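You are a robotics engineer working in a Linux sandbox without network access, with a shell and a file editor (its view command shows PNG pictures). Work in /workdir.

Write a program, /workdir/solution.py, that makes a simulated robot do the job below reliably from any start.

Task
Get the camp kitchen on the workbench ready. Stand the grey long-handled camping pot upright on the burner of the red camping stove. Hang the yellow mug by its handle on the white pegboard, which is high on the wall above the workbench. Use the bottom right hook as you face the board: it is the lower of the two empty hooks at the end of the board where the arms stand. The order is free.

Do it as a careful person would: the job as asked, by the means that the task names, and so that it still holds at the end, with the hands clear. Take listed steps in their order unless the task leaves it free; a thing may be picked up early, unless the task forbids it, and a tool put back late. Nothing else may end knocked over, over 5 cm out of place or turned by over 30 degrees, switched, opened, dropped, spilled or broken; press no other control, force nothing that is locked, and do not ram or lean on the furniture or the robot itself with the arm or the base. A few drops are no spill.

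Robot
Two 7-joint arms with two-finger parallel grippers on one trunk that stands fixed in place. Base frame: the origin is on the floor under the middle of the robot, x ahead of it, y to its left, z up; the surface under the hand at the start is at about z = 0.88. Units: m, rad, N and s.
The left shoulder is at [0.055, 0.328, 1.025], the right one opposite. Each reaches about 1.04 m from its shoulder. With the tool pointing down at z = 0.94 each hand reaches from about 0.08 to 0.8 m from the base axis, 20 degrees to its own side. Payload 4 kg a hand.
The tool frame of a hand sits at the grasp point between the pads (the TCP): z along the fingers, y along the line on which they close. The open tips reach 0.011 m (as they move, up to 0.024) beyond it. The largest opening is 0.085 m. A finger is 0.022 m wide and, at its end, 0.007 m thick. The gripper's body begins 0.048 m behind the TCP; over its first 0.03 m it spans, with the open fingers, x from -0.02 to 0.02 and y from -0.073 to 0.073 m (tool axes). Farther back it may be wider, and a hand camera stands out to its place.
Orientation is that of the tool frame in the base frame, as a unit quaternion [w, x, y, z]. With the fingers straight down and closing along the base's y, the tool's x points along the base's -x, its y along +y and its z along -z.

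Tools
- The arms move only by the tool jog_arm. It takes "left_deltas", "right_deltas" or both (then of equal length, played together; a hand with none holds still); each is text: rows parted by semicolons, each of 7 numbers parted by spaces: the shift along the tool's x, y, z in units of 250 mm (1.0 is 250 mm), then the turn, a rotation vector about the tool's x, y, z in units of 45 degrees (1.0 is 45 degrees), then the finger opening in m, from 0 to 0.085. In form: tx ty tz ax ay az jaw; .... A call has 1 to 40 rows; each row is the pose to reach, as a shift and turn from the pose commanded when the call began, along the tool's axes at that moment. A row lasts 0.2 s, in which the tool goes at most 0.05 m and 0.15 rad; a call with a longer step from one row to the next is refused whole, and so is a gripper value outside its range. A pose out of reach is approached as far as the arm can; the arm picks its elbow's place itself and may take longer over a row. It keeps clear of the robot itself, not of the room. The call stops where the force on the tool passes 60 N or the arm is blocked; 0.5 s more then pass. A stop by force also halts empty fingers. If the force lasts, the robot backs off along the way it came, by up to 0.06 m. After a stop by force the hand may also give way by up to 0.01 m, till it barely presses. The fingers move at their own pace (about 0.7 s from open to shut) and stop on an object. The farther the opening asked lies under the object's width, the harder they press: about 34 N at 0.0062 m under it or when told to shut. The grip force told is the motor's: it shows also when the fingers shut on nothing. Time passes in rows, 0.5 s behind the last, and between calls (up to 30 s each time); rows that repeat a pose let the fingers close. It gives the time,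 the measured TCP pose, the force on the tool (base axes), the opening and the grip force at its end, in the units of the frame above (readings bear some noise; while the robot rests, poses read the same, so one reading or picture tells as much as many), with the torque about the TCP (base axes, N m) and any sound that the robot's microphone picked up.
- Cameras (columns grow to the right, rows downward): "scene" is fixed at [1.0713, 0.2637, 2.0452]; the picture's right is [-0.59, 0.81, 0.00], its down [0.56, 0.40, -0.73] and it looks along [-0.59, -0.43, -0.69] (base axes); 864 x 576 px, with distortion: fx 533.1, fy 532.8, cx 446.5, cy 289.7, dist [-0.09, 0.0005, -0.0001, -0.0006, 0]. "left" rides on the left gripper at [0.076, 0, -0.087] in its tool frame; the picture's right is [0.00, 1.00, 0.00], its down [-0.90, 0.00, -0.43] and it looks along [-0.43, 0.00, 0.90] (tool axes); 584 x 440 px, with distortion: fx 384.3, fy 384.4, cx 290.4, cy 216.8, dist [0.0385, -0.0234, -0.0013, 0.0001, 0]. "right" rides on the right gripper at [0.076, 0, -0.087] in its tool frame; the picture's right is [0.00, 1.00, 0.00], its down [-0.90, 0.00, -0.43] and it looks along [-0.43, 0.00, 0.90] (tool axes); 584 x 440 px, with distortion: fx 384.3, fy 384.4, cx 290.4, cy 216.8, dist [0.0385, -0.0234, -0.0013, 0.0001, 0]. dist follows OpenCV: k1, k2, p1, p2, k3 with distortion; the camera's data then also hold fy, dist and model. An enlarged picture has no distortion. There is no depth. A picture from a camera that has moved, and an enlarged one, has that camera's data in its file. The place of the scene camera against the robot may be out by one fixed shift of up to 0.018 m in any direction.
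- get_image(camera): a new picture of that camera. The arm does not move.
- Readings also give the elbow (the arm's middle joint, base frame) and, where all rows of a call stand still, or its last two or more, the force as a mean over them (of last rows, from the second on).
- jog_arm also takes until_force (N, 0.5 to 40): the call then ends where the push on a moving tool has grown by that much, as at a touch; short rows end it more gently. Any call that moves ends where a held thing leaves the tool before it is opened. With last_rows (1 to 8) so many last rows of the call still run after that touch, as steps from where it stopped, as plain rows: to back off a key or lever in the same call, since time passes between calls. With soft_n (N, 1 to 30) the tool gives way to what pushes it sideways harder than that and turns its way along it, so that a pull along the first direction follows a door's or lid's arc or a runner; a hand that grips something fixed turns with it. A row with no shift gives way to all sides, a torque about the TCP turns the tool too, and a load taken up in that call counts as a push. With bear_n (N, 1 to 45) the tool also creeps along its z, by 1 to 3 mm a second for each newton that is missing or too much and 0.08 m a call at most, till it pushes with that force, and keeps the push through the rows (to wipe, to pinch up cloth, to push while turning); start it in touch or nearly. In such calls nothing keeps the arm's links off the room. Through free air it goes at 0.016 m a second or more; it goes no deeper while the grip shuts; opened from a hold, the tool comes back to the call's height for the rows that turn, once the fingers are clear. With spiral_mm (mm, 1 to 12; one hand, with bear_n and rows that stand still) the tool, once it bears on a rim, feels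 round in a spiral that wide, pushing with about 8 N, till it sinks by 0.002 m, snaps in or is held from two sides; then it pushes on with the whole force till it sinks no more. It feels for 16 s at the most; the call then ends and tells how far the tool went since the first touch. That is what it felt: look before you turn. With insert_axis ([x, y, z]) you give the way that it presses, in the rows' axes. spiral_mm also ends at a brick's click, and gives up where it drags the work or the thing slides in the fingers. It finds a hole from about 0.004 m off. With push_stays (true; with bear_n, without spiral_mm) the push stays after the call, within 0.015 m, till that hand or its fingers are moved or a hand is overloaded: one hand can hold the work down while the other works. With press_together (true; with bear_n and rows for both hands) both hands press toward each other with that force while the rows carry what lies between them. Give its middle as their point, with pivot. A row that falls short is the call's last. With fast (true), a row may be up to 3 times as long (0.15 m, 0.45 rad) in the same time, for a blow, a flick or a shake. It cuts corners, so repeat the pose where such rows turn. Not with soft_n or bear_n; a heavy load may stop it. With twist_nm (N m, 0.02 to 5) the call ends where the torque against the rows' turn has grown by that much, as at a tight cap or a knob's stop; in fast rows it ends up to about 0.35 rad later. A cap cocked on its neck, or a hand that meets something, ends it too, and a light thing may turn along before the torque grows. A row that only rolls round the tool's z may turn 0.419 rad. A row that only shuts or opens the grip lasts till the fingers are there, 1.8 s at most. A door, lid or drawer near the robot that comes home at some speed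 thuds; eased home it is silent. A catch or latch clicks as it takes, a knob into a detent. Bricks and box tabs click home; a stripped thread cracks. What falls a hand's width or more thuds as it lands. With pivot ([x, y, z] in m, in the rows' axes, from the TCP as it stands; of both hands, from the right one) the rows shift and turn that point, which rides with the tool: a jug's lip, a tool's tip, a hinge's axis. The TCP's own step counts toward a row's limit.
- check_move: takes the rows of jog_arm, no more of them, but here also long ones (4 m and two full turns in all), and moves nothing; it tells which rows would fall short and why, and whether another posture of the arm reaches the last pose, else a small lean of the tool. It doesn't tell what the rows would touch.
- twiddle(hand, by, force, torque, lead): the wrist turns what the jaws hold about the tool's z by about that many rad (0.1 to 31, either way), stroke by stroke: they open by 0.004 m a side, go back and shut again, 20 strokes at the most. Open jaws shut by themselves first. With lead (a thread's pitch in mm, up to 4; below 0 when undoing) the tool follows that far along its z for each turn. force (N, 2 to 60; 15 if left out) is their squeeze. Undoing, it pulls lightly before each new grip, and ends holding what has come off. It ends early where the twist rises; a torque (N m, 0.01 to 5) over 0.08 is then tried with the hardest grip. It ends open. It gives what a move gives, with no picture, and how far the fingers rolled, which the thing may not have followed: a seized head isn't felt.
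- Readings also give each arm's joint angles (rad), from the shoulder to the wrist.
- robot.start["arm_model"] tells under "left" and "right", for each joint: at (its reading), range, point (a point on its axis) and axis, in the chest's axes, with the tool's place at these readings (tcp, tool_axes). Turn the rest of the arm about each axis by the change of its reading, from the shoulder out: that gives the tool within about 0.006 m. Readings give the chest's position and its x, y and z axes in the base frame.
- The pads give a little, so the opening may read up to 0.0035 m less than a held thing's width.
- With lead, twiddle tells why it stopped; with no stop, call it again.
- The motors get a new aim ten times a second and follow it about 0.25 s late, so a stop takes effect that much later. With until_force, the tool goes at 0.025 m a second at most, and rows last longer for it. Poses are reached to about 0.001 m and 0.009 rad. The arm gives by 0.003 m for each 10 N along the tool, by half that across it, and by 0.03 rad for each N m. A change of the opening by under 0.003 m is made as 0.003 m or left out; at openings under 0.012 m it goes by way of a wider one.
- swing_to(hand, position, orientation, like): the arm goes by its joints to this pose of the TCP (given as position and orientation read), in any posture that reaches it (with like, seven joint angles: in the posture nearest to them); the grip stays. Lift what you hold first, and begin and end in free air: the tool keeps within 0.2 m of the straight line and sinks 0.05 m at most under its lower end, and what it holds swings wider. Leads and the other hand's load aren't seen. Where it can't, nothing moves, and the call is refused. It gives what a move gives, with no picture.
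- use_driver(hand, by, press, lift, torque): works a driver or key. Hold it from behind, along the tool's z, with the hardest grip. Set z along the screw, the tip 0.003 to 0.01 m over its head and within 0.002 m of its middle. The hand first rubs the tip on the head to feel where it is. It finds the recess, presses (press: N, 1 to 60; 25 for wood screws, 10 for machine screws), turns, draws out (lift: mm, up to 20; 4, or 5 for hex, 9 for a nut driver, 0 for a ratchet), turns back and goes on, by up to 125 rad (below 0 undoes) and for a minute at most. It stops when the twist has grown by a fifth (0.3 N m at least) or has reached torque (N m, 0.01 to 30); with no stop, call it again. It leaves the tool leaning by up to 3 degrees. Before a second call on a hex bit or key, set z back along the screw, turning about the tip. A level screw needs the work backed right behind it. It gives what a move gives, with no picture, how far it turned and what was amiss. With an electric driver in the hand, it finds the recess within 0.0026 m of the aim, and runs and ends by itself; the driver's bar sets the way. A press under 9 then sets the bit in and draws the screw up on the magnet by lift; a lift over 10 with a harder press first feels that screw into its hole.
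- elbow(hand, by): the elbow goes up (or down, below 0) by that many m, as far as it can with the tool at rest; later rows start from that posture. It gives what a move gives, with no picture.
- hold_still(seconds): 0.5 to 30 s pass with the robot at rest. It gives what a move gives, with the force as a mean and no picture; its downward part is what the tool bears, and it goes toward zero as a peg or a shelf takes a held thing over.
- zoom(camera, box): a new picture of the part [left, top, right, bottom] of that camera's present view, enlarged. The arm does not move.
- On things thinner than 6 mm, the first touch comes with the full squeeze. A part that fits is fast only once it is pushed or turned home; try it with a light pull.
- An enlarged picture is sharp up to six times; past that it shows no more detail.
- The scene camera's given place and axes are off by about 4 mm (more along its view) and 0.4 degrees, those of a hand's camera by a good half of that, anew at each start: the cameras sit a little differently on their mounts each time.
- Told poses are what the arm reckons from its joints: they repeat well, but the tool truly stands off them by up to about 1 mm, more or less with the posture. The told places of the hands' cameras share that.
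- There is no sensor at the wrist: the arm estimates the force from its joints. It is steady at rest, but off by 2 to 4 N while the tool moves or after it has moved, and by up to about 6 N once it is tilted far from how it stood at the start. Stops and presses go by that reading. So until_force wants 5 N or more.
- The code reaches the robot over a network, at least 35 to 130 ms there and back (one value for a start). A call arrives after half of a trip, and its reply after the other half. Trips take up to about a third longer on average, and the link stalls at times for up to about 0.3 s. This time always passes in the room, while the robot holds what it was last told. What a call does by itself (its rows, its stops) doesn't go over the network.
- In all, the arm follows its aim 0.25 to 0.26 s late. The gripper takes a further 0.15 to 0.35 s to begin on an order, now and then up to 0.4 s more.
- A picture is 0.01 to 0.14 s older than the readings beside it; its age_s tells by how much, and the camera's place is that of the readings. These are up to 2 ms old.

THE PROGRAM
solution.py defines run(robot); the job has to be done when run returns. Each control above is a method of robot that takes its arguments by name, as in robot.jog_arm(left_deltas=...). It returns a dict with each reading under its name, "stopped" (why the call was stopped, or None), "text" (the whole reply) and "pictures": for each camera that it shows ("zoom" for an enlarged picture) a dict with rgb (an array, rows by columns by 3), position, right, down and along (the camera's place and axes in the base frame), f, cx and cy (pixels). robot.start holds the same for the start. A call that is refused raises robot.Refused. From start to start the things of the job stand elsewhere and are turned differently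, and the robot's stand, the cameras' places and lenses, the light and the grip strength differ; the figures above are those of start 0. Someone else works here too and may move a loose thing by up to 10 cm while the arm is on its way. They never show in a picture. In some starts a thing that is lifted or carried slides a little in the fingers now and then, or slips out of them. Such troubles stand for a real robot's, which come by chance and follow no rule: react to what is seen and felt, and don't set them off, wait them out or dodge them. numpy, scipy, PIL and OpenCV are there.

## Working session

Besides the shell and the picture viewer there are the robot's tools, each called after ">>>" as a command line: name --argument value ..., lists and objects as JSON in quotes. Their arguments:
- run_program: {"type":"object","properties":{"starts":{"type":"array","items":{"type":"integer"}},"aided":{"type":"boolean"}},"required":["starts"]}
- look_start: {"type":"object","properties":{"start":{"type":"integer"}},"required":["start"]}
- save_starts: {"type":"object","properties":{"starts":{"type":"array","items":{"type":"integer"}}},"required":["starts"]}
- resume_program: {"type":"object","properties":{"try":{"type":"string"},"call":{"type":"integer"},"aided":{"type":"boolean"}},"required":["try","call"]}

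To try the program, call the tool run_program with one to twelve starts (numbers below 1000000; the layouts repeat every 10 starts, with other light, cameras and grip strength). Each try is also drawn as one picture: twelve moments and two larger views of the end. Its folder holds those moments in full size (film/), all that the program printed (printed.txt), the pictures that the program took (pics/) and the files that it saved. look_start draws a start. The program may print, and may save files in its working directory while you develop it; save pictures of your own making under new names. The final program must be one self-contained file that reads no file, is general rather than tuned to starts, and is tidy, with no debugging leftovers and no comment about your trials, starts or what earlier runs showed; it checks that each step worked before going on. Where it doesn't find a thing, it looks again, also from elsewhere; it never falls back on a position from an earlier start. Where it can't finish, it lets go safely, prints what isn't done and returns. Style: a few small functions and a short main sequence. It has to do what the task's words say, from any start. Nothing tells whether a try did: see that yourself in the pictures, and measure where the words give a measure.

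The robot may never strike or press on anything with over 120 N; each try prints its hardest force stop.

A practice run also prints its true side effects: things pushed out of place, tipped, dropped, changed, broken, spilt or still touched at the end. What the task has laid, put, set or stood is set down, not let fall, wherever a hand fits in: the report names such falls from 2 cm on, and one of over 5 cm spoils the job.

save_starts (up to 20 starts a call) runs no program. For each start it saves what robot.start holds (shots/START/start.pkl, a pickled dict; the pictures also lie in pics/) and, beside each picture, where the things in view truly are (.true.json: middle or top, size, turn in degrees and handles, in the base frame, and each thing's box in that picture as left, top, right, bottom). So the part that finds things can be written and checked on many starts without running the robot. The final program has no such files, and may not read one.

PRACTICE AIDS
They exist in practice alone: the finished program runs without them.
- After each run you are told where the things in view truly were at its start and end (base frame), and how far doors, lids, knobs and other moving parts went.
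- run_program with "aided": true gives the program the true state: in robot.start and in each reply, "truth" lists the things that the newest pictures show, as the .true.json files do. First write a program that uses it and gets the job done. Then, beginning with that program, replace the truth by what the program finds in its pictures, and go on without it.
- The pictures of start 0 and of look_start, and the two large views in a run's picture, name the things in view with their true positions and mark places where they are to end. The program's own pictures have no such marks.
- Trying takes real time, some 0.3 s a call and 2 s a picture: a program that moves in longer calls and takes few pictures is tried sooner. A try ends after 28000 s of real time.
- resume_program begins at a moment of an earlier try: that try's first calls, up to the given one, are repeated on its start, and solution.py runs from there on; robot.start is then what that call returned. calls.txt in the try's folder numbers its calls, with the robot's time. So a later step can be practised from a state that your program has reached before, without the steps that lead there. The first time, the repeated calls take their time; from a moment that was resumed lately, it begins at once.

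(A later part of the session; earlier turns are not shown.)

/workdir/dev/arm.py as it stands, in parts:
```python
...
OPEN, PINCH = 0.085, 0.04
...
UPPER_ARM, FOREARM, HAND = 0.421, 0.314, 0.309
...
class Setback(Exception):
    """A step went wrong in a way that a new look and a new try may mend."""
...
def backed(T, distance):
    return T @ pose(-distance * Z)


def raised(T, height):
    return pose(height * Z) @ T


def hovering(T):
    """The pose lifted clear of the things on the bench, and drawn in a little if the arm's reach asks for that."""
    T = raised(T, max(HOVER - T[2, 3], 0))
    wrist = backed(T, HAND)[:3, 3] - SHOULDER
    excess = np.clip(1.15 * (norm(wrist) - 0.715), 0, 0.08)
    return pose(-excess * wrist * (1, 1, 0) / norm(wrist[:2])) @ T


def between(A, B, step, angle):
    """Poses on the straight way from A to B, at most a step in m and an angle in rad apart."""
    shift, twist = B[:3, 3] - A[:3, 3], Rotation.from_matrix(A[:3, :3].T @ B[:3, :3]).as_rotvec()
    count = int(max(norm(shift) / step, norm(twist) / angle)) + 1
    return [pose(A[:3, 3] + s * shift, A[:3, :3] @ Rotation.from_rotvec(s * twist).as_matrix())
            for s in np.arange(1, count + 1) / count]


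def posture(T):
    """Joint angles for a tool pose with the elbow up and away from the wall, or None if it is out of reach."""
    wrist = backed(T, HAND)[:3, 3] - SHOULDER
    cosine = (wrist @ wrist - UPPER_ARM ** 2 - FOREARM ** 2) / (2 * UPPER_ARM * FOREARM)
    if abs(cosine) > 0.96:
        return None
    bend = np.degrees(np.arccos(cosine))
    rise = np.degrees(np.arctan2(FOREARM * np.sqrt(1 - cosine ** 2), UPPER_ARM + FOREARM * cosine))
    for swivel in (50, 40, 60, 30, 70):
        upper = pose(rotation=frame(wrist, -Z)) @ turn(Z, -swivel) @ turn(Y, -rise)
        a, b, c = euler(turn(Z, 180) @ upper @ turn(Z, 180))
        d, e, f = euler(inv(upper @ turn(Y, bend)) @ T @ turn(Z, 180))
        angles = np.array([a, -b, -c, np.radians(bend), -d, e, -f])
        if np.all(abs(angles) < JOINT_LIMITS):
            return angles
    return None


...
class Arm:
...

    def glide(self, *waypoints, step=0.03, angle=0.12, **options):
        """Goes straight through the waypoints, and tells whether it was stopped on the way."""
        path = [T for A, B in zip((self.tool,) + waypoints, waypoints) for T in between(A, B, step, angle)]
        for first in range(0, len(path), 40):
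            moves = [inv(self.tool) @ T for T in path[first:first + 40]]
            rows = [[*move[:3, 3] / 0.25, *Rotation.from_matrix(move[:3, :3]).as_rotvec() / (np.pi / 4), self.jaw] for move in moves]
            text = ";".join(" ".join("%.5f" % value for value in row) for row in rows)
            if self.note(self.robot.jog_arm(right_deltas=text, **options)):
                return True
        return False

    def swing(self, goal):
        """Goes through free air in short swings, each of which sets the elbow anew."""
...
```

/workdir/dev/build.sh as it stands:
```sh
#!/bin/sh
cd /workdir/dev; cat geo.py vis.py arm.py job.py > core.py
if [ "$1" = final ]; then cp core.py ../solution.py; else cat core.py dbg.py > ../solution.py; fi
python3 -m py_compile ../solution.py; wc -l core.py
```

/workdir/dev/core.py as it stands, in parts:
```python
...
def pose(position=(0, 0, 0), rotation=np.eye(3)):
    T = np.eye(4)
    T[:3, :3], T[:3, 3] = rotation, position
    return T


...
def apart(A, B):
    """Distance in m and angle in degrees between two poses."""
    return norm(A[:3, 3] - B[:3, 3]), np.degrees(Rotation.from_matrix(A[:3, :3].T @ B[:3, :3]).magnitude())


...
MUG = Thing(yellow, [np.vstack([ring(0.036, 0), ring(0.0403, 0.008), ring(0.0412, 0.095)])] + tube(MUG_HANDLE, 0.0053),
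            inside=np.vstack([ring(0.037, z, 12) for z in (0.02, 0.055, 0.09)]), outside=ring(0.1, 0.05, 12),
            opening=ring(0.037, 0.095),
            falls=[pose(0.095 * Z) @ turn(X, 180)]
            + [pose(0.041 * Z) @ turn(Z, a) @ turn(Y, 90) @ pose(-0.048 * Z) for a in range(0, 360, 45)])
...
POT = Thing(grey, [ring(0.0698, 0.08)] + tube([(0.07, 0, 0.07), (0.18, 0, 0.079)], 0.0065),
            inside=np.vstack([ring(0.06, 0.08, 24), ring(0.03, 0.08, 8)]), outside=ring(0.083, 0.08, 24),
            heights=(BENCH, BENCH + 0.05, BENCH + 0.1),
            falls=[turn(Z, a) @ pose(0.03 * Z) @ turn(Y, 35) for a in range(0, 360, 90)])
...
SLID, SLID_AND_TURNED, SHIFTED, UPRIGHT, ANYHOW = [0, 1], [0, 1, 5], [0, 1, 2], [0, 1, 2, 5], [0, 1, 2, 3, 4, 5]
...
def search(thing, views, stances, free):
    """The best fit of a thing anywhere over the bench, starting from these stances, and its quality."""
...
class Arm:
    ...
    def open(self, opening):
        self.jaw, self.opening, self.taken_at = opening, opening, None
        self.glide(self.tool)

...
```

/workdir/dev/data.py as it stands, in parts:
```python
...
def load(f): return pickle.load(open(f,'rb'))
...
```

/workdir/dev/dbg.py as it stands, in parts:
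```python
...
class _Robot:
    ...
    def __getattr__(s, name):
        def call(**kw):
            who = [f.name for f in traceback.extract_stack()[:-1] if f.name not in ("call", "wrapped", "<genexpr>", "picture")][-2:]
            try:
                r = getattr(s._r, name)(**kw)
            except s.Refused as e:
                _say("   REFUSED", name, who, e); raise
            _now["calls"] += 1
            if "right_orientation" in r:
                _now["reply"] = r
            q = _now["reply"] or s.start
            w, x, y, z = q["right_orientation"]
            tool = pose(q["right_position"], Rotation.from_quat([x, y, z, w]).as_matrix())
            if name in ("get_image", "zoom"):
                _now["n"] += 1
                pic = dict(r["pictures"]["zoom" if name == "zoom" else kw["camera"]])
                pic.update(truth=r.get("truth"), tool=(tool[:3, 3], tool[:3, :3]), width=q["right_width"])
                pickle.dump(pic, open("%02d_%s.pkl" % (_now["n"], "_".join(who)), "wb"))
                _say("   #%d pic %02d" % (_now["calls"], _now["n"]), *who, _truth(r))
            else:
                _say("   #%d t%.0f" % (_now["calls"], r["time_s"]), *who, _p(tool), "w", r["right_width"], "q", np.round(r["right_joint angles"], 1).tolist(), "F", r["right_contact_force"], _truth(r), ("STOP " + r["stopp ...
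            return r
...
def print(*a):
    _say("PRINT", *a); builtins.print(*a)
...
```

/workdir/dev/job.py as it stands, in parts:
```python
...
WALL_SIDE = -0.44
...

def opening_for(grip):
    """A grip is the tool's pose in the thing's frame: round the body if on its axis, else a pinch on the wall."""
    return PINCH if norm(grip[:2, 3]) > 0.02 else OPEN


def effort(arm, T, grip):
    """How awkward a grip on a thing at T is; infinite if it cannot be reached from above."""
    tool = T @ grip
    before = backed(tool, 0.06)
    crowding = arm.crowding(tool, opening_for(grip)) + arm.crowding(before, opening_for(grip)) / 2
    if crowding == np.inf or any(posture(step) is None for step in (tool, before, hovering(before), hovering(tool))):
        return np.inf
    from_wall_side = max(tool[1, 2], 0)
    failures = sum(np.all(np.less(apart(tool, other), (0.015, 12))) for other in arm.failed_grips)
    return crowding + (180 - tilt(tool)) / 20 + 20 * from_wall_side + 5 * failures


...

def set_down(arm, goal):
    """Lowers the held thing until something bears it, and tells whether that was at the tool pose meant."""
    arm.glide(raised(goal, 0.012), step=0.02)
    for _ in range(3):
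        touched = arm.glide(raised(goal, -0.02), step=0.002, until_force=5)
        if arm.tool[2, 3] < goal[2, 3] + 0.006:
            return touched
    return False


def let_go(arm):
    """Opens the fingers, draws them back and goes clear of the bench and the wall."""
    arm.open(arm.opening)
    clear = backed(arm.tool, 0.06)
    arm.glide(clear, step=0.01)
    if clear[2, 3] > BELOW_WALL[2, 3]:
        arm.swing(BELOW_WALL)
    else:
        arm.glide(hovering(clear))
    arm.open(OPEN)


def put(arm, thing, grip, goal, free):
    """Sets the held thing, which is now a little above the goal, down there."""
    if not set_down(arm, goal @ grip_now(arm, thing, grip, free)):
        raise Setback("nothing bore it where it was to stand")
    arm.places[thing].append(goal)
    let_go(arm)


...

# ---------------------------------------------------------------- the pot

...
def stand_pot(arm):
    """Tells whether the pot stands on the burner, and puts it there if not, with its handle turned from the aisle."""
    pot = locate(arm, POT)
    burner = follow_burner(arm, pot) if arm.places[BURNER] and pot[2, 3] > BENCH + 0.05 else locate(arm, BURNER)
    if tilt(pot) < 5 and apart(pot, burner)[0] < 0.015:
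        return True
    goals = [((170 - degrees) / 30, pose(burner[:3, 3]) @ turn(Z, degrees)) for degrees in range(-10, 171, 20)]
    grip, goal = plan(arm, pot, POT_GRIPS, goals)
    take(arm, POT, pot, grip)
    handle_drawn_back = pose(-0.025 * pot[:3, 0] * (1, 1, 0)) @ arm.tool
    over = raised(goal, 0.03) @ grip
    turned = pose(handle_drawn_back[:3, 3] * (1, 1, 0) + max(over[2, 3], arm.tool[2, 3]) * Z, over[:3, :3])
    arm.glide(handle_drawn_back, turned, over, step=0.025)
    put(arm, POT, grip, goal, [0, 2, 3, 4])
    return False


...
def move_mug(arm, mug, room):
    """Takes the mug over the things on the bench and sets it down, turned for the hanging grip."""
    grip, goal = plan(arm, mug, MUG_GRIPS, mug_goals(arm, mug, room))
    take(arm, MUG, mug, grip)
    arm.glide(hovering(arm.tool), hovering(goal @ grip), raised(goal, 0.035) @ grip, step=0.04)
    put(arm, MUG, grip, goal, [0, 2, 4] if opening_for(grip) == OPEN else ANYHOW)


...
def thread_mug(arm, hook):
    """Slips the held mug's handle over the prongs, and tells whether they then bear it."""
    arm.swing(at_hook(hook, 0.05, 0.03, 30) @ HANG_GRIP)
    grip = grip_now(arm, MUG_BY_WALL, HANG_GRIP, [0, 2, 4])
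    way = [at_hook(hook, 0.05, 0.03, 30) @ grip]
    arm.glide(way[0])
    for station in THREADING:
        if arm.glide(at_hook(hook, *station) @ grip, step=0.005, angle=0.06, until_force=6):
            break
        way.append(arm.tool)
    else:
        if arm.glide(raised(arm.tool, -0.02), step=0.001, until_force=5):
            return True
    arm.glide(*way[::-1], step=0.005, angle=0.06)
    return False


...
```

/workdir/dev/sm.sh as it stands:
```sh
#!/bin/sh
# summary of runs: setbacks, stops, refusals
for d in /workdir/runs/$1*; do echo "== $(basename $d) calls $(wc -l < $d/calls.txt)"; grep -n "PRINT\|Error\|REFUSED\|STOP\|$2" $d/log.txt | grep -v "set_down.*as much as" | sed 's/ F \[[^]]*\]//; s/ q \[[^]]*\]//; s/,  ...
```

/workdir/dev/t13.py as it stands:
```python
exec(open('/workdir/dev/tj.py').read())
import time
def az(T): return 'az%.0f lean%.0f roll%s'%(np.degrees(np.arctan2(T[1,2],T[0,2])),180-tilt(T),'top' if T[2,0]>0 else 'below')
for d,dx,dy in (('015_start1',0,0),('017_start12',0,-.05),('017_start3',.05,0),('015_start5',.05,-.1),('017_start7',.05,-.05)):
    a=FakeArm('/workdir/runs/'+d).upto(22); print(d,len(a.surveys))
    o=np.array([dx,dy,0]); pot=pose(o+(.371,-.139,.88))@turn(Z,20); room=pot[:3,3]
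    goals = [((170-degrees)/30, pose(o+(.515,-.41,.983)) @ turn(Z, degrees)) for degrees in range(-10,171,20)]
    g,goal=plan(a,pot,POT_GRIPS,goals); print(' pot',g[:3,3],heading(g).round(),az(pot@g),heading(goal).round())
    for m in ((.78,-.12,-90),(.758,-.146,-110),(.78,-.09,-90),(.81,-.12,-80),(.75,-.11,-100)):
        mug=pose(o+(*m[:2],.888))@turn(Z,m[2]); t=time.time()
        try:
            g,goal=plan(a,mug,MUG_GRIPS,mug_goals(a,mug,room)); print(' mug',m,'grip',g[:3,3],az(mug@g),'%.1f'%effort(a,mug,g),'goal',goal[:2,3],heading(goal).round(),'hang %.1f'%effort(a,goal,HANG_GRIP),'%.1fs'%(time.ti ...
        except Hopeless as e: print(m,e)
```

```bash
cd /workdir; grep -n "set_down\|PRINT\|plan in\|grip_now ->\|stand_pot glide\|move_mug glide" runs/018_start22/log.txt | sed 's/ q \[[^]]*\]//; s/, /,/g; s/ w 0\./ w/; s/stopped in row//; s/(right hand)//; s/the force on the tool changed by as much as.*/touch/; s/ mug\[0.78,-0.189,0.936\] y-90.0 t0//' | cut -c1-190 | head -70
```

```text
36:plan in stand_pot -> (0.0554 0.0403 0.0570 y-54 t180) (0.5146 -0.4608 0.9853 y110 t0)
50:   #35 t86 stand_pot glide (0.4581 -0.4223 1.0730 y56 t180) w0029 F [1.1,0.1,-4.2] pot[0.49,-0.406,1.056] y-160.0 t3 
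52:refine in grip_now -> (-0.0045 0.0584 0.0564 y-54 t172) 0.47
53:   #37 t87 set_down glide (0.4611 -0.4234 1.0467 y56 t172) w0029 F [-0.4,-0.8,-2.4] pot[0.495,-0.407,1.034] y-160.0 t6 
54:   #38 t88 set_down glide (0.4610 -0.4233 1.0432 y56 t172) w0029 F [-0.2,0.0,-2.1] pot[0.495,-0.407,1.031] y-160.0 t6 STOP  5 : touch
55:   #39 t90 set_down glide (0.4612 -0.4228 1.0432 y56 t172) w0029 F [-0.6,-0.4,-2.2] pot[0.496,-0.406,1.031] y-160.0 t6 STOP  3 : touch
56:   #40 t91 set_down glide (0.4614 -0.4233 1.0434 y56 t172) w0029 F [0.6,-0.3,-2.1] pot[0.496,-0.407,1.031] y-160.0 t6 STOP  3 : touch
57:PRINT Setback,standing the pot on the burner: nothing bore it where it was to stand
60:   #43 t101 set_down glide (0.4090 -0.1358 0.9519 y-34 t179) w0029 F [1.1,-0.7,-2.3] pot[0.426,-0.168,0.936] y110.0 t2 
61:   #44 t104 set_down glide (0.4090 -0.1354 0.9415 y-34 t179) w0029 F [0.2,-0.6,-1.0] pot[0.426,-0.168,0.925] y110.0 t1 STOP  8 : touch
78:plan in stand_pot -> (0.0554 0.0403 0.0570 y-54 t180) (0.5143 -0.4608 0.9858 y110 t0)
92:   #67 t149 stand_pot glide (0.3866 -0.1412 1.0611 y48 t179) w0 F [1.5,-0.4,-0.3] pot[0.42,-0.105,0.923] y161.0 t0 STOP  15 : the held thing left the tool; the commanded pose is now th
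93:PRINT Setback,standing the pot on the burner: it slipped out of the fingers
110:plan in stand_pot -> (0.0554 0.0403 0.0570 y-54 t180) (0.5145 -0.4609 0.9855 y150 t0)
125:   #91 t198 stand_pot glide (0.3744 -0.1184 1.0070 y53 t180) w0 F [0.3,0.2,-0.1] pot[0.41,-0.118,0.923] y175.0 t0 STOP  7 : the held thing left the tool; the commanded pose is now the
126:PRINT Setback,standing the pot on the burner: it slipped out of the fingers
143:plan in stand_pot -> (0.0554 0.0403 0.0570 y-54 t180) (0.5149 -0.4609 0.9845 y170 t0)
158:   #115 t253 stand_pot glide (0.4537 -0.4914 1.0670 y116 t179) w0029 F [1.1,-0.4,-2.4] pot[0.454,-0.453,1.031] y-100.0 t3 
160:refine in grip_now -> (-0.0190 0.0587 0.0663 y-55 t162) 0.37
161:   #117 t254 set_down glide (0.4602 -0.4800 1.0655 y118 t174) w0029 F [-0.3,-0.9,-0.9] pot[0.459,-0.439,1.033] y-98.0 t4 STOP  3 : the arm was blocked; the commanded pose is now the meas
162:   #118 t256 set_down glide (0.4656 -0.4740 1.0634 y120 t173) w0029 F [1.6,-0.8,3.1] pot[0.464,-0.432,1.031] y-97.0 t4 STOP  5 : the arm was blocked (forearm on something outside); the c
163:   #119 t257 set_down glide (0.4653 -0.4722 1.0616 y120 t172) w0029 F [0.6,1.1,1.0] pot[0.464,-0.43,1.026] y-97.0 t0 STOP  3 : touch
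164:   #120 t259 set_down glide (0.4670 -0.4695 1.0610 y120 t171) w0029 F [0.7,-0.6,1.4] pot[0.465,-0.427,1.026] y-96.0 t1 STOP  3 : touch
165:PRINT Setback,standing the pot on the burner: nothing bore it where it was to stand
168:   #123 t270 set_down glide (0.3737 -0.1199 0.9670 y31 t178) w0029 F [-3.7,-1.9,33.4] pot[0.415,-0.117,0.923] y175.0 t0 
169:   #124 t271 set_down glide (0.3738 -0.1191 0.9661 y31 t178) w0029 F [0.0,-1.3,-1.3] pot[0.415,-0.116,0.924] y175.0 t0 STOP  2 : touch
170:   #125 t272 set_down glide (0.3727 -0.1183 0.9666 y31 t178) w0029 F [0.8,-0.5,-1.5] pot[0.414,-0.115,0.924] y175.0 t1 STOP  3 : touch
171:   #126 t273 set_down glide (0.3722 -0.1180 0.9659 y31 t178) w0029 F [0.3,-0.8,-1.0] pot[0.414,-0.115,0.924] y175.0 t0 STOP  3 : touch
188:plan in stand_pot -> (0.0554 0.0403 0.0570 y-54 t180) (0.5148 -0.4610 0.9851 y170 t0)
203:   #150 t327 stand_pot glide (0.4521 -0.4909 1.0738 y116 t180) w0029 F [1.3,-0.8,-3.0] pot[0.453,-0.453,1.052] y-100.0 t4 
205:refine in grip_now -> (-0.0011 0.0543 0.0713 y-54 t170) 0.32
206:   #152 t329 set_down glide (0.4683 -0.4807 1.0639 y119 t171) w0029 F [0.6,-0.5,-3.2] pot[0.469,-0.44,1.045] y-97.0 t6 STOP  2 : the arm was blocked (forearm on something outside); the c
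207:   #153 t332 set_down glide (0.4754 -0.4774 1.0550 y120 t170) w0029 F [-0.5,-1.3,-3.4] pot[0.476,-0.437,1.036] y-96.0 t7 STOP  11 : the arm was blocked (forearm on something outside); th
208:   #154 t334 set_down glide (0.4747 -0.4725 1.0418 y120 t170) w0029 F [0.6,-1.1,-1.9] pot[0.475,-0.432,1.024] y-96.0 t7 STOP  9 : the arm was blocked; the commanded pose is now the measu
221:plan in stand_pot -> (0.0554 0.0403 0.0570 y-54 t180) (0.5146 -0.4623 0.9851 y170 t0)
235:   #174 t384 stand_pot glide (0.4531 -0.4926 1.0716 y116 t180) w0029 F [1.0,-0.8,-3.7] pot[0.454,-0.455,1.056] y-100.0 t3 
237:refine in grip_now -> (-0.0042 0.0550 0.0600 y-54 t170) 0.32
238:   #176 t386 set_down glide (0.4623 -0.4687 1.0543 y118 t172) w0029 F [-0.1,-1.1,-2.6] pot[0.463,-0.429,1.042] y-98.0 t5 STOP  2 : the arm was blocked (forearm on something outside); the
239:   #177 t389 set_down glide (0.4632 -0.4711 1.0415 y118 t172) w0029 F [0.8,-0.7,-0.2] pot[0.464,-0.432,1.03] y-98.0 t5 STOP  9 : touch
240:   #178 t390 set_down glide (0.4631 -0.4704 1.0404 y118 t171) w0029 F [0.0,-0.9,-3.0] pot[0.464,-0.431,1.029] y-98.0 t6 STOP  4 : touch
253:plan in stand_pot -> (0.0554 0.0403 0.0570 y-54 t180) (0.5145 -0.4614 0.9851 y170 t0)
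267:   #198 t442 stand_pot glide (0.4528 -0.4915 1.0735 y116 t179) w0031 F [1.2,0.4,1.0] pot[0.455,-0.454,1.026] y-100.0 t0 
269:refine in grip_now -> (-0.0206 0.0614 0.0765 y-55 t163) 0.38
270:   #200 t443 set_down glide (0.4542 -0.4904 1.0749 y117 t176) w0029 F [-0.7,0.7,0.9] pot[0.456,-0.452,1.028] y-100.0 t1 STOP  3 : the arm was blocked (forearm on something outside); the 
271:   #201 t444 set_down glide (0.4564 -0.4833 1.0751 y117 t175) w0029 F [0.7,0.7,0.5] pot[0.458,-0.444,1.028] y-99.0 t1 STOP  4 : the arm was blocked (forearm on something outside); the co
272:   #202 t446 set_down glide (0.4590 -0.4801 1.0751 y118 t174) w0029 F [1.0,-1.8,-2.3] pot[0.46,-0.44,1.029] y-98.0 t2 STOP  4 : the arm was blocked (forearm on something outside); the co
273:   #203 t447 set_down glide (0.4612 -0.4767 1.0748 y119 t173) w0029 F [-0.7,-1.4,-0.2] pot[0.462,-0.436,1.029] y-98.0 t2 STOP  4 : the arm was blocked (forearm on something outside); the
274:PRINT Setback,standing the pot on the burner: nothing bore it where it was to stand
276:   #205 t450 set_down glide (0.4626 -0.4693 1.0712 y119 t178) w0029 F [-3.8,1.9,33.4] pot[0.463,-0.431,1.026] y-97.0 t0 
277:   #206 t451 set_down glide (0.4631 -0.4698 1.0684 y119 t178) w0029 F [0.8,-0.1,-2.8] pot[0.463,-0.432,1.028] y-97.0 t1 STOP  4 : touch
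278:   #207 t453 set_down glide (0.4622 -0.4693 1.0673 y119 t178) w0029 F [0.5,0.1,-1.0] pot[0.462,-0.431,1.027] y-97.0 t0 STOP  3 : touch
279:   #208 t454 set_down glide (0.4621 -0.4695 1.0668 y119 t178) w0029 F [0.3,0.0,-0.5] pot[0.462,-0.431,1.026] y-97.0 t0 STOP  3 : touch
292:plan in stand_pot -> (0.0554 -0.0403 0.0570 y-126 t180) (0.5150 -0.4615 0.9851 y170 t0)
306:   #228 t500 stand_pot glide (0.4670 -0.4129 1.0727 y44 t179) w0029 F [-0.5,-0.9,-2.5] pot[0.455,-0.448,1.057] y-100.0 t3 
308:refine in grip_now -> (0.0011 0.0690 0.0605 y-126 t180) 0.54
309:   #230 t501 set_down glide (0.4676 -0.4127 1.0577 y44 t180) w0029 F [0.5,-0.6,-3.0] pot[0.455,-0.448,1.042] y-100.0 t4 
310:   #231 t503 set_down glide (0.4666 -0.4122 1.0453 y44 t179) w0029 F [0.4,-1.0,0.2] pot[0.455,-0.448,1.029] y-100.0 t2 STOP  10 : touch
331:plan in move_mug -> (0.0000 0.0000 0.0750 y40 t150) (0.3906 -0.1916 0.8800 y-30 t0)
345:   #257 t571 move_mug glide (0.3896 -0.1914 0.9907 y10 t150) w0809 F [-0.3,-0.3,-2.0] pot[0.455,-0.447,1.026] y-100.0 t0 mug[0.404,-0.202,0.961] y-35.0 t0 
347:refine in grip_now -> (-0.0411 -0.0000 0.0491 y46 t145) 0.51
348:   #259 t573 set_down glide (0.3983 -0.1899 0.9590 y10 t144) w0809 F [2.0,-3.6,7.6] pot[0.455,-0.447,1.026] y-100.0 t0 mug[0.414,-0.201,0.93] y-35.0 t4 
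349:   #260 t574 set_down glide (0.3978 -0.1902 0.9594 y10 t145) w0809 F [-0.3,-0.1,-3.5] pot[0.455,-0.447,1.026] y-100.0 t0 mug[0.413,-0.201,0.93] y-35.0 t3 STOP  2 : touch
350:   #261 t575 set_down glide (0.3971 -0.1896 0.9588 y10 t145) w0809 F [-0.2,0.4,-4.0] pot[0.455,-0.447,1.026] y-100.0 t0 mug[0.412,-0.201,0.93] y-35.0 t3 STOP  3 : touch
351:   #262 t576 set_down glide (0.3976 -0.1892 0.9588 y10 t145) w0809 F [-0.4,0.2,-4.2] pot[0.455,-0.447,1.026] y-100.0 t0 mug[0.413,-0.2,0.93] y-35.0 t3 STOP  3 : touch
352:PRINT Setback,hanging the mug: nothing bore it where it was to stand
355:   #265 t588 set_down glide (0.7791 -0.1732 1.0057 y-49 t149) w0793 F [-7.0,-3.2,29.2] pot[0.455,-0.451,1.026] y-101.0 t0 mug[0.773,-0.188,0.988] y-100.0 t4 
356:   #266 t590 set_down glide (0.7811 -0.1736 1.0030 y-50 t149) w0793 F [-1.3,0.1,0.2] pot[0.455,-0.451,1.026] y-101.0 t0 mug[0.775,-0.188,0.985] y-100.0 t4 STOP  4 : touch
357:   #267 t591 set_down glide (0.7814 -0.1726 1.0030 y-50 t149) w0793 F [-0.4,-0.2,-0.7] pot[0.455,-0.451,1.026] y-101.0 t0 mug[0.776,-0.187,0.985] y-100.0 t3 STOP  4 : touch
358:   #268 t592 set_down glide (0.7819 -0.1727 1.0032 y-49 t150) w0793 F [-0.9,-0.6,0.6] pot[0.455,-0.451,1.026] y-101.0 t0 mug[0.776,-0.187,0.985] y-100.0 t4 STOP  4 : touch
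369:plan in move_mug -> (-0.0186 -0.0332 0.0919 y150 t165) (0.3906 -0.1916 0.8800 y-30 t0)
```

```bash
cd /workdir; python3 - <<'E'
import pickle,glob
prev=None
for f in sorted(glob.glob('/workdir/runs/018_start22/*.pkl'),key=lambda f:int(f.split('/')[-1].split('_')[0])):
    p=pickle.load(open(f,'rb'))
    c=[(t['centre'],t.get('tilt')) for t in p['truth'] or [] if 'can' in t['name'] and 'seltzer' in t['name']]
    for x in c:
        if x not in (prev or []): print(f.split('/')[-1],x); prev=(prev or [])+[x]
E
sed -n '57,62p;90,94p;123,127p' runs/018_start22/log.txt | sed 's/ q \[[^]]*\]//; s/, /,/g' | cut -c1-170
```

```text
08_locate_look.pkl ([0.58, -0.21, 0.941], 0)
08_locate_look.pkl ([0.58, -0.13, 0.941], 0)
78_locate_look.pkl ([0.606, -0.103, 0.941], 0)
78_locate_look.pkl ([0.743, -0.078, 0.906], 90)
PRINT Setback,standing the pot on the burner: nothing bore it where it was to stand
   #41 t95 back_off swing (0.4350 -0.2793 1.0821 y11 t175) w 0.0029 F [1.4,-0.2,-2.5] pot[0.471,-0.291,1.068] y155.0 t3 mug[0.78,-0.189,0.936] y-90.0 t0 
   #42 t99 back_off swing (0.4089 -0.1353 1.1199 y-33 t179) w 0.0029 F [-0.1,-0.9,-3.5] pot[0.426,-0.167,1.103] y111.0 t2 mug[0.78,-0.189,0.936] y-90.0 t0 
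   #43 t101 set_down glide (0.4090 -0.1358 0.9519 y-34 t179) w 0.0029 F [1.1,-0.7,-2.3] pot[0.426,-0.168,0.936] y110.0 t2 mug[0.78,-0.189,0.936] y-90.0 t0 
   #44 t104 set_down glide (0.4090 -0.1354 0.9415 y-34 t179) w 0.0029 F [0.2,-0.6,-1.0] pot[0.426,-0.168,0.925] y110.0 t1 mug[0.78,-0.189,0.936] y-90.0 t0 STOP stopped in
   #45 t105 open glide (0.4091 -0.1354 0.9415 y-34 t179) w 0.04 F [1.1,-0.5,0.4] pot[0.426,-0.168,0.923] y110.0 t0 mug[0.78,-0.189,0.936] y-90.0 t0 
   #65 t144 shut glide (0.4113 -0.1318 0.9404 y-34 t179) w 0.0029 F [-1.6,-1.9,3.8] pot[0.429,-0.164,0.924] y110.0 t1 mug[0.78,-0.189,0.936] y-90.0 t0 
   #66 t146 take glide (0.4111 -0.1314 0.9559 y-34 t179) w 0.0031 F [-0.3,-1.3,3.8] pot[0.427,-0.164,0.925] y110.0 t1 mug[0.78,-0.189,0.936] y-90.0 t0 
   #67 t149 stand_pot glide (0.3866 -0.1412 1.0611 y48 t179) w 0.0 F [1.5,-0.4,-0.3] pot[0.42,-0.105,0.923] y161.0 t0 mug[0.78,-0.189,0.936] y-90.0 t0 STOP stopped in row
PRINT Setback,standing the pot on the burner: it slipped out of the fingers
   #68 t151 open glide (0.3873 -0.1415 1.0615 y48 t179) w 0.04 F [1.3,-0.3,0.3] pot[0.42,-0.105,0.923] y161.0 t0 mug[0.78,-0.189,0.936] y-90.0 t0 
   #89 t195 shut glide (0.3823 -0.0957 0.9394 y17 t179) w 0.0031 F [-0.2,-1.1,3.7] pot[0.419,-0.102,0.924] y161.0 t1 mug[0.78,-0.189,0.936] y-90.0 t0 
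   #90 t196 take glide (0.3823 -0.0950 0.9524 y18 t180) w 0.0029 F [0.7,1.0,-4.0] pot[0.42,-0.101,0.936] y162.0 t4 mug[0.78,-0.189,0.936] y-90.0 t0 
   #91 t198 stand_pot glide (0.3744 -0.1184 1.0070 y53 t180) w 0.0 F [0.3,0.2,-0.1] pot[0.41,-0.118,0.923] y175.0 t0 mug[0.78,-0.189,0.936] y-90.0 t0 STOP stopped in row 
PRINT Setback,standing the pot on the burner: it slipped out of the fingers
   #92 t200 open glide (0.3745 -0.1183 1.0070 y53 t180) w 0.04 F [0.1,-0.1,-0.1] pot[0.41,-0.118,0.923] y175.0 t0 mug[0.78,-0.189,0.936] y-90.0 t0 
```

View /workdir/runs/018_start22/film.png

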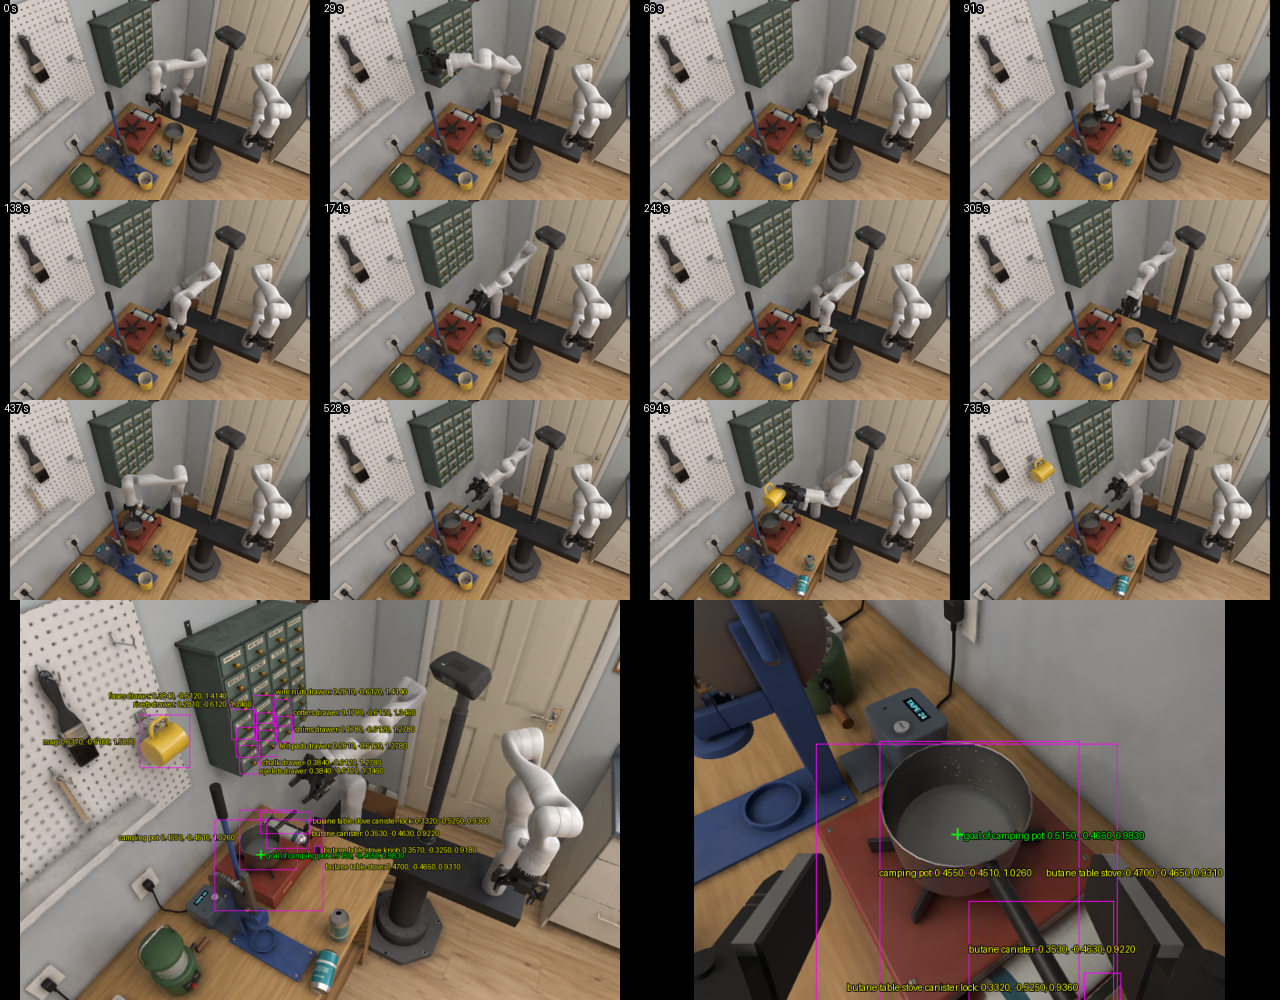

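```bash
cd /workdir; sed -n '139,143p;155,159p;249,253p;264,268p;341,346p' runs/018_start22/log.txt | sed 's/ q \[[^]]*\]//; s/, /,/g;  s/ mug\[0.78,-0.189,0.936\] y-90.0 t0//' | cut -c1-200; sh dev/sm.sh 018_start3 "plan in\|grip_now ->"; grep -n "take glide\|move_mug glide\|set_down" runs/018_start23/log.txt | sed 's/ q \[[^]]*\]//; s/, /,/g; s/pot\[.*t[0-9]* mug/mug/'| tail -n 13 | cut -c1-150
```

```text
recognise in locate -> (0.5146 -0.4604 0.9865 y180 t0) 0.57
   #102 t223 locate swing (0.3901 -0.3733 1.1265 y-35 t119) w 0.0853 F [-0.2,0.2,-1.9] pot[0.41,-0.118,0.923] y175.0 t0 
   #103 pic 34 locate look pot[0.41,-0.118,0.923] y175.0 t0
recognise in locate -> (0.5149 -0.4609 0.9845 y120 t0) 0.57
plan in stand_pot -> (0.0554 0.0403 0.0570 y-54 t180) (0.5149 -0.4609 0.9845 y170 t0)
refine in take -> (0.4074 -0.1757 0.8813 y85 t0) 0.43
   #113 t245 shut glide (0.3706 -0.1191 0.9400 y31 t179) w 0.0029 F [0.3,-1.1,3.4] pot[0.409,-0.116,0.924] y175.0 t1 
   #114 t246 take glide (0.3705 -0.1189 0.9539 y31 t179) w 0.0029 F [0.4,-1.1,0.8] pot[0.409,-0.116,0.926] y175.0 t1 
   #115 t253 stand_pot glide (0.4537 -0.4914 1.0670 y116 t179) w 0.0029 F [1.1,-0.4,-2.4] pot[0.454,-0.453,1.031] y-100.0 t3 
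   #116 pic 38 put grip_now pot[0.454,-0.453,1.031] y-100.0 t3
   #186 pic 55 locate look pot[0.465,-0.428,1.026] y-97.0 t0
recognise in locate -> (0.5208 -0.4359 0.9840 y173 t0) 0.57
   #187 pic 56 follow_burner look pot[0.465,-0.428,1.026] y-97.0 t0
refine in follow_burner -> (0.5145 -0.4614 0.9851 y-0 t0) 0.40
plan in stand_pot -> (0.0554 0.0403 0.0570 y-54 t180) (0.5145 -0.4614 0.9851 y170 t0)
refine in take -> (0.5222 -0.4347 0.9840 y173 t0) 0.41
   #196 t439 shut glide (0.4625 -0.4676 1.0423 y119 t179) w 0.0029 F [2.4,0.8,2.5] pot[0.462,-0.43,1.027] y-97.0 t1 
   #197 t440 take glide (0.4625 -0.4679 1.0556 y119 t180) w 0.0029 F [0.5,-1.3,-2.8] pot[0.461,-0.431,1.039] y-97.0 t3 
   #198 t442 stand_pot glide (0.4528 -0.4915 1.0735 y116 t179) w 0.0031 F [1.2,0.4,1.0] pot[0.455,-0.454,1.026] y-100.0 t0 
   #199 pic 60 put grip_now pot[0.455,-0.454,1.026] y-100.0 t0
   #254 pic 76 take look pot[0.455,-0.447,1.026] y-100.0 t0
refine in take -> (0.7801 -0.1706 0.8881 y-89 t0) 0.66
   #255 t565 shut glide (0.7807 -0.1712 0.9640 y-49 t150) w 0.0811 F [-1.3,1.2,2.6] pot[0.455,-0.447,1.026] y-100.0 t0 
   #256 t567 take glide (0.7811 -0.1719 0.9781 y-49 t150) w 0.0809 F [-0.8,-1.0,-4.9] pot[0.455,-0.447,1.026] y-100.0 t0 mug[0.779,-0.189,0.949] y-93.0 t0 
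   #257 t571 move_mug glide (0.3896 -0.1914 0.9907 y10 t150) w 0.0809 F [-0.3,-0.3,-2.0] pot[0.455,-0.447,1.026] y-100.0 t0 mug[0.404,-0.202,0.961] y-35.0 t0 
   #258 pic 77 put grip_now pot[0.455,-0.447,1.026] y-100.0 t0 mug[0.404,-0.202,0.961] y-35.0 t0
== 018_start3 calls 120
3:   REFUSED swing_to ['find_hook','swing'] 
14:   REFUSED swing_to ['measure_hook','swing'] 
37:plan in stand_pot -> (0.0554 0.0403 0.0570 y-54 t180) (0.5645 -0.4112 0.9886 y110 t0)
54:refine in grip_now -> (-0.0040 0.0573 0.0602 y-54 t171) 0.50
77:plan in move_mug -> (-0.0380 -0.0010 0.0917 y90 t150) (0.4391 -0.1415 0.8800 y-30 t0)
83:PRINT Setback,hanging the mug: it is not where it was
94:plan in move_mug -> (0.0000 0.0000 0.0750 y50 t145) (0.4391 -0.1415 0.8800 y-30 t0)
110:refine in grip_now -> (-0.0419 -0.0000 0.0597 y55 t146) 0.72
115:   #84 t182 let_go glide (0.4095 -0.1498 1.1144 y21 t146) w0852 pot[0.547,-0.355,1.026] y-159.0 t0 mug[0.455,-0.149,0.928] y-30.0 t0 STOP  4 : the arm was blocked (upper arm on something outside); the c
141:refine in grip_now -> (0.0839 0.0000 0.0322 y112 t119) 0.78
147:   #110 t241 thread_mug glide (0.6414 -0.5762 1.4989 y23 t56) w0796 pot[0.547,-0.355,1.026] y-159.0 t0 mug[0.685,-0.567,1.509] y29.0 t88 STOP  12 : touch
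54:   #38 t85 set_down glide (0.5102 -0.3709 1.0612 y57 t161) w 0.0027 F [0.2,-1.6,-4.3] mug[0.83,-0.139,0.936] y-90.0 t0 
55:   #39 t87 set_down glide (0.5115 -0.3715 1.0539 y57 t161) w 0.0027 F [-0.1,-1.2,-2.8] mug[0.83,-0.139,0.936] y-90.0 t0 STOP stopped in row 6 (righ
79:   #57 t132 take glide (0.7989 -0.0817 1.0315 y1 t150) w 0.0406 F [0.2,-2.4,-0.1] mug[0.83,-0.139,0.936] y-90.0 t0 
82:   #59 t133 take glide (0.8121 -0.0817 1.0106 y1 t150) w 0.0406 F [0.1,-1.3,-0.8] mug[0.83,-0.139,0.936] y-90.0 t0 
85:   #61 t136 take glide (0.8294 -0.0813 0.9791 y1 t150) w 0.0406 F [-0.4,-1.9,0.0] mug[0.83,-0.139,0.936] y-90.0 t0 
89:   #64 t139 take glide (0.8294 -0.0819 0.9946 y1 t150) w 0.0086 F [0.4,-3.1,-3.0] mug[0.837,-0.136,0.951] y-84.0 t1 
90:   #65 t143 move_mug glide (0.4066 -0.1219 1.0052 y60 t150) w 0.0086 F [-1.3,-1.2,-3.2] mug[0.457,-0.143,0.962] y-25.0 t1 
93:   #67 t144 set_down glide (0.4086 -0.1222 0.9835 y55 t151) w 0.0086 F [-0.5,0.8,-2.7] mug[0.457,-0.15,0.941] y-30.0 t1 
94:   #68 t146 set_down glide (0.4077 -0.1224 0.9708 y55 t151) w 0.0086 F [-0.5,-1.4,-3.9] mug[0.456,-0.15,0.928] y-30.0 t1 STOP stopped in row 10 (ri
107:   #79 t183 take glide (0.4302 -0.0895 0.9810 y101 t120) w 0.085 F [1.6,-1.4,2.4] mug[0.456,-0.15,0.928] y-30.0 t0 
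110:   #81 t184 take glide (0.4343 -0.1099 0.9689 y101 t120) w 0.085 F [1.6,-1.1,0.9] mug[0.456,-0.15,0.928] y-30.0 t0 
113:   #83 t187 take glide (0.4411 -0.1397 0.9507 y101 t120) w 0.085 F [2.0,-1.7,1.3] mug[0.456,-0.15,0.928] y-30.0 t0 
117:   #86 t190 take glide (0.4415 -0.1392 0.9664 y101 t120) w 0.0792 F [2.2,-2.0,-2.1] mug[0.458,-0.15,0.943] y-29.0 t0 
```

```bash
cd /workdir; cat > dev/el.py <<'E'
import re,sys,numpy as np
for d in sys.argv[2:]:
    print('==',d)
    for l in open(d+'/log.txt'):
        m=re.search(r'#(\d+) t\d+ (\S+ \S+) (\(.*?\)) w \S+ q \[(.*?)\]',l)
        if m:
            q=[float(x) for x in m.group(4).split(',')]
            e=np.array([0.055,-0.328,1.025])+0.421*np.array([np.cos(q[0])*np.sin(q[1]),np.sin(q[0])*np.sin(q[1]),np.cos(q[1])])
            if e[1]<float(sys.argv[1]): print(m.group(1),m.group(2),m.group(3),e.round(2),q)
E
python3 dev/el.py -0.30 runs/018_start3 runs/018_start23 | cut -c1-150
```

```text
== runs/018_start3
83 let_go glide (0.4094 -0.1516 1.0056 y20 t146) [ 0.07 -0.37  1.44] [-1.3, 0.1, -2.0, 2.2, 0.7, 0.5, -0.8]
84 let_go glide (0.4095 -0.1498 1.1144 y21 t146) [ 0.08 -0.45  1.43] [-1.4, 0.3, -2.3, 2.0, 0.7, 0.9, -0.8]
85 open glide (0.4097 -0.1499 1.1149 y21 t146) [ 0.08 -0.45  1.43] [-1.4, 0.3, -2.3, 2.0, 0.7, 0.9, -0.8]
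== runs/018_start23
70 let_go glide (0.3911 -0.1457 1.0236 y55 t151) [ 0.04 -0.37  1.44] [-1.9, 0.1, -2.1, 2.1, -0.4, 0.7, 1.0]
71 let_go glide (0.3898 -0.1456 1.1201 y55 t151) [ 0.03 -0.41  1.44] [-1.9, 0.2, -2.3, 1.9, -0.1, 1.0, 0.7]
72 open glide (0.3899 -0.1456 1.1198 y55 t151) [ 0.03 -0.41  1.44] [-1.9, 0.2, -2.3, 1.9, -0.1, 1.0, 0.7]
```

```bash
cd /workdir; python3 dev/el.py 1 runs/018_start3 | grep -A9 "^7[5] "| cut -c1-150;  python3 dev/el.py 1 runs/018_start23 | grep -A9 "^63 "| cut -c1-150; python3 dev/el.py -0.28 runs/017_start12 runs/017_start7 runs/018_start22 | cut -c1-150 | head -20
```

```text
63 shut glide (0.8292 -0.0812 0.9789 y1 t150) [ 0.38 -0.13  1.22] [-2.6, -1.1, -2.1, 0.6, -0.8, 1.2, -0.1]
64 take glide (0.8294 -0.0819 0.9946 y1 t150) [ 0.38 -0.13  1.22] [-2.6, -1.1, -2.1, 0.6, -0.8, 1.2, -0.1]
65 move_mug glide (0.4066 -0.1219 1.0052 y60 t150) [ 0.07 -0.29  1.44] [-2.0, -0.1, -2.2, 2.1, -0.7, 0.8, 1.4]
67 set_down glide (0.4086 -0.1222 0.9835 y55 t151) [ 0.07 -0.29  1.44] [-2.0, -0.1, -2.2, 2.1, -0.7, 0.7, 1.3]
68 set_down glide (0.4077 -0.1224 0.9708 y55 t151) [ 0.07 -0.29  1.44] [-2.0, -0.1, -2.2, 2.2, -0.8, 0.6, 1.4]
69 open glide (0.4078 -0.1224 0.9708 y55 t151) [ 0.07 -0.29  1.44] [-2.0, -0.1, -2.2, 2.2, -0.8, 0.6, 1.4]
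70 let_go glide (0.3911 -0.1457 1.0236 y55 t151) [ 0.04 -0.37  1.44] [-1.9, 0.1, -2.1, 2.1, -0.4, 0.7, 1.0]
71 let_go glide (0.3898 -0.1456 1.1201 y55 t151) [ 0.03 -0.41  1.44] [-1.9, 0.2, -2.3, 1.9, -0.1, 1.0, 0.7]
72 open glide (0.3899 -0.1456 1.1198 y55 t151) [ 0.03 -0.41  1.44] [-1.9, 0.2, -2.3, 1.9, -0.1, 1.0, 0.7]
73 locate swing (0.4481 -0.1448 1.1346 y-35 t165) [ 0.09 -0.09  1.37] [-1.7, -0.6, -1.5, 1.4, -0.4, 1.5, -0.6]
== runs/017_start12
== runs/017_start7
== runs/018_start22
118 set_down glide (0.4656 -0.4740 1.0634 y120 t173) [ 0.25 -0.3   1.39] [-3.0, -0.5, -2.1, 1.4, -0.5, 1.6, 3.0]
119 set_down glide (0.4653 -0.4722 1.0616 y120 t172) [ 0.25 -0.3   1.39] [-3.0, -0.5, -2.1, 1.4, -0.5, 1.6, 3.0]
120 set_down glide (0.4670 -0.4695 1.0610 y120 t171) [ 0.25 -0.3   1.39] [-3.0, -0.5, -2.1, 1.4, -0.5, 1.6, 3.0]
152 set_down glide (0.4683 -0.4807 1.0639 y119 t171) [ 0.21 -0.29  1.41] [-2.9, -0.4, -2.0, 1.5, -0.5, 1.4, 3.0]
153 set_down glide (0.4754 -0.4774 1.0550 y120 t170) [ 0.21 -0.29  1.41] [-2.9, -0.4, -2.0, 1.5, -0.5, 1.4, 3.0]
154 set_down glide (0.4747 -0.4725 1.0418 y120 t170) [ 0.21 -0.29  1.41] [-2.9, -0.4, -2.0, 1.6, -0.6, 1.4, 3.0]
155 open glide (0.4760 -0.4710 1.0427 y121 t170) [ 0.21 -0.29  1.41] [-2.9, -0.4, -2.0, 1.6, -0.6, 1.4, 3.0]
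156 let_go glide (0.4685 -0.4694 1.0899 y121 t170) [ 0.21 -0.29  1.41] [-2.9, -0.4, -2.0, 1.4, -0.5, 1.5, 3.0]
157 let_go glide (0.4710 -0.4695 1.1131 y122 t170) [ 0.21 -0.29  1.41] [-2.9, -0.4, -2.0, 1.4, -0.5, 1.6, 3.0]
158 open glide (0.4712 -0.4708 1.1146 y122 t170) [ 0.21 -0.29  1.41] [-2.9, -0.4, -2.0, 1.4, -0.5, 1.6, 3.0]
257 move_mug glide (0.3896 -0.1914 0.9907 y10 t150) [ 0.05 -0.37  1.44] [-1.6, 0.1, -2.2, 2.3, 0.6, 0.5, -0.9]
259 set_down glide (0.3983 -0.1899 0.9590 y10 t144) [ 0.06 -0.33  1.45] [-1.7, 0.0, -2.2, 2.4, 1.0, 0.3, -1.3]
260 set_down glide (0.3978 -0.1902 0.9594 y10 t145) [ 0.06 -0.33  1.45] [-1.7, 0.0, -2.2, 2.4, 1.0, 0.2, -1.3]
261 set_down glide (0.3971 -0.1896 0.9588 y10 t145) [ 0.06 -0.33  1.45] [-1.7, 0.0, -2.2, 2.4, 1.0, 0.3, -1.3]
262 set_down glide (0.3976 -0.1892 0.9588 y10 t145) [ 0.06 -0.33  1.45] [-1.7, 0.0, -2.2, 2.4, 1.0, 0.2, -1.3]
292 let_go glide (0.3567 -0.2157 1.0367 y112 t173) [ 0.07 -0.29  1.44] [-2.0, -0.1, -2.1, 1.8, -0.2, 1.3, 1.9]
293 let_go glide (0.3566 -0.2148 1.1201 y112 t173) [ 0.06 -0.33  1.45] [-1.9, -0.0, -2.1, 1.6, -0.2, 1.5, 1.8]
```

```bash
cd /workdir; python3 - <<'E'
p='/workdir/dev/arm.py'; s=open(p).read()
a=s.index('def between('); b=s.index('def posture(')
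s=s[:a]+'''def blend(A, B, share):
    """The pose that share of the straight way from A to B."""
    twist = Rotation.from_matrix(A[:3, :3].T @ B[:3, :3]).as_rotvec()
    return pose(A[:3, 3] + share * (B - A)[:3, 3], A[:3, :3] @ Rotation.from_rotvec(share * twist).as_matrix())


def between(A, B, step, degrees):
    """Poses on the straight way from A to B, at most a step in m and so many degrees apart."""
    count = int(max(np.divide(apart(A, B), (step, degrees)))) + 1
    return [blend(A, B, (index + 1) / count) for index in range(count)]


'''+s[b:]
s=s.replace("step=0.03, angle=0.12, **options","step=0.03, degrees=7, **options").replace("between(A, B, step, angle)]","between(A, B, step, degrees)]")
open(p,'w').write(s)
p='/workdir/dev/job.py'; s=open(p).read()
s=s.replace("angle=0.06","degrees=3.5")
s=s.replace('''    from_wall_side = max(tool[1, 2], 0)
''','''    if backed(tool, HAND)[1, 3] < min(T[1, 3] + 0.015, WALL_SIDE + 0.06):
        return np.inf
    from_wall_side = max(tool[1, 2], 0)
''').replace("infinite if it cannot be reached from above.","infinite if it cannot be reached from above, clear of the wall.")
a=s.index('def set_down('); b=s.index('def let_go(')
s=s[:a]+'''def set_down(arm, goal):
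    """Lowers the held thing onto a tool pose, and tells whether something then bears it."""
    arm.glide(raised(goal, CLEARANCE))
    for _ in range(5):
        height = arm.tool[2, 3]
        if not arm.glide(raised(goal, -0.02), step=0.003, until_force=5):
            break
        if arm.tool[2, 3] < goal[2, 3] + 0.004 or arm.tool[2, 3] > height - 0.002:
            return True
    return False


'''+s[b:]
a=s.index('def put('); b=s.index('# ---------------------------------------------------------------- the pot')
s=s[:a]+'''def put(arm, thing, grip, goal):
    if not set_down(arm, goal @ grip):
        raise Setback("nothing bore it where it was to stand")
    arm.places[thing].append(goal)
    let_go(arm)


def back_off(arm):
    """After a setback, puts back what the hand still holds and lets go."""
    with suppress(Setback):
        if arm.taken_at is not None:
            arm.glide(hovering(arm.tool))
            arm.swing(hovering(arm.taken_at))
    with suppress(Setback):
        if arm.taken_at is not None:
            set_down(arm, arm.taken_at)
    with suppress(Setback):
        let_go(arm)


'''+s[b:]
s=s.replace("over = raised(goal, 0.03) @ grip","over = raised(goal, CLEARANCE) @ grip").replace("put(arm, POT, grip, goal, [0, 2, 3, 4])","put(arm, POT, grip, goal)")
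s=s.replace('''    arm.glide(hovering(arm.tool), hovering(goal @ grip), raised(goal, 0.035) @ grip, step=0.04)
    put(arm, MUG, grip, goal, [0, 2, 4] if opening_for(grip) == OPEN else ANYHOW)''','''    here, there = hovering(arm.tool), hovering(goal @ grip)
    arm.glide(here, blend(here, there, 0.75), step=0.04)
    arm.swing(there)
    put(arm, MUG, grip, goal)''')
s=s.replace('''def opening_for(''','''CLEARANCE = 0.035


def opening_for(''')
open(p,'w').write(s)
p='/workdir/dev/dbg.py'; s=open(p).read()
s=s.replace('''"q", np.round(r["right_joint angles"], 1).tolist(),''','''"q", np.round(r["right_joint angles"], 1).tolist(), "e%.2f" % r["right_elbow"][1],''')
open(p,'w').write(s)
E
sh dev/build.sh; sed -i 's/grep -v "set_down.\*as much as"/grep -v "set_down.*as much as\\|REFUSED\\|thread_mug glide.*as much as"/' dev/sm.sh; python3 dev/t13.py | grep "pot\|0.78, -0.12"
```

```text
804 core.py
 pot [0.06 0.04 0.06] -54.0 az-34 lean0 rolltop 90.0
 mug (0.78, -0.12, -90) grip [0.   0.   0.07] az-50 lean40 rolltop 6.2 goal [ 0.39 -0.14] -30.0 hang 3.0 0.6s
 pot [0.06 0.04 0.06] -54.0 az-34 lean0 rolltop 110.0
 mug (0.78, -0.12, -90) grip [0.   0.   0.07] az-50 lean30 rolltop 6.6 goal [ 0.39 -0.19] -30.0 hang 3.0 0.5s
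 pot [0.06 0.04 0.06] -54.0 az-34 lean0 rolltop 110.0
 mug (0.78, -0.12, -90) grip [-0.04 -0.    0.09] az0 lean30 rolltop 2.8 goal [ 0.44 -0.14] -30.0 hang 3.0 0.5s
 pot [0.06 0.04 0.06] -54.0 az-34 lean0 rolltop 110.0
 mug (0.78, -0.12, -90) grip [0.   0.   0.07] az-40 lean30 rolltop 7.0 goal [ 0.44 -0.24] -30.0 hang 3.0 0.6s
 pot [ 0.06 -0.04  0.06] -126.0 az-106 lean0 rolltop 130.0
 mug (0.78, -0.12, -90) grip [ 0.03 -0.03  0.09] az-45 lean30 rolltop 4.1 goal [ 0.44 -0.19] -30.0 hang 3.0 0.7s
```

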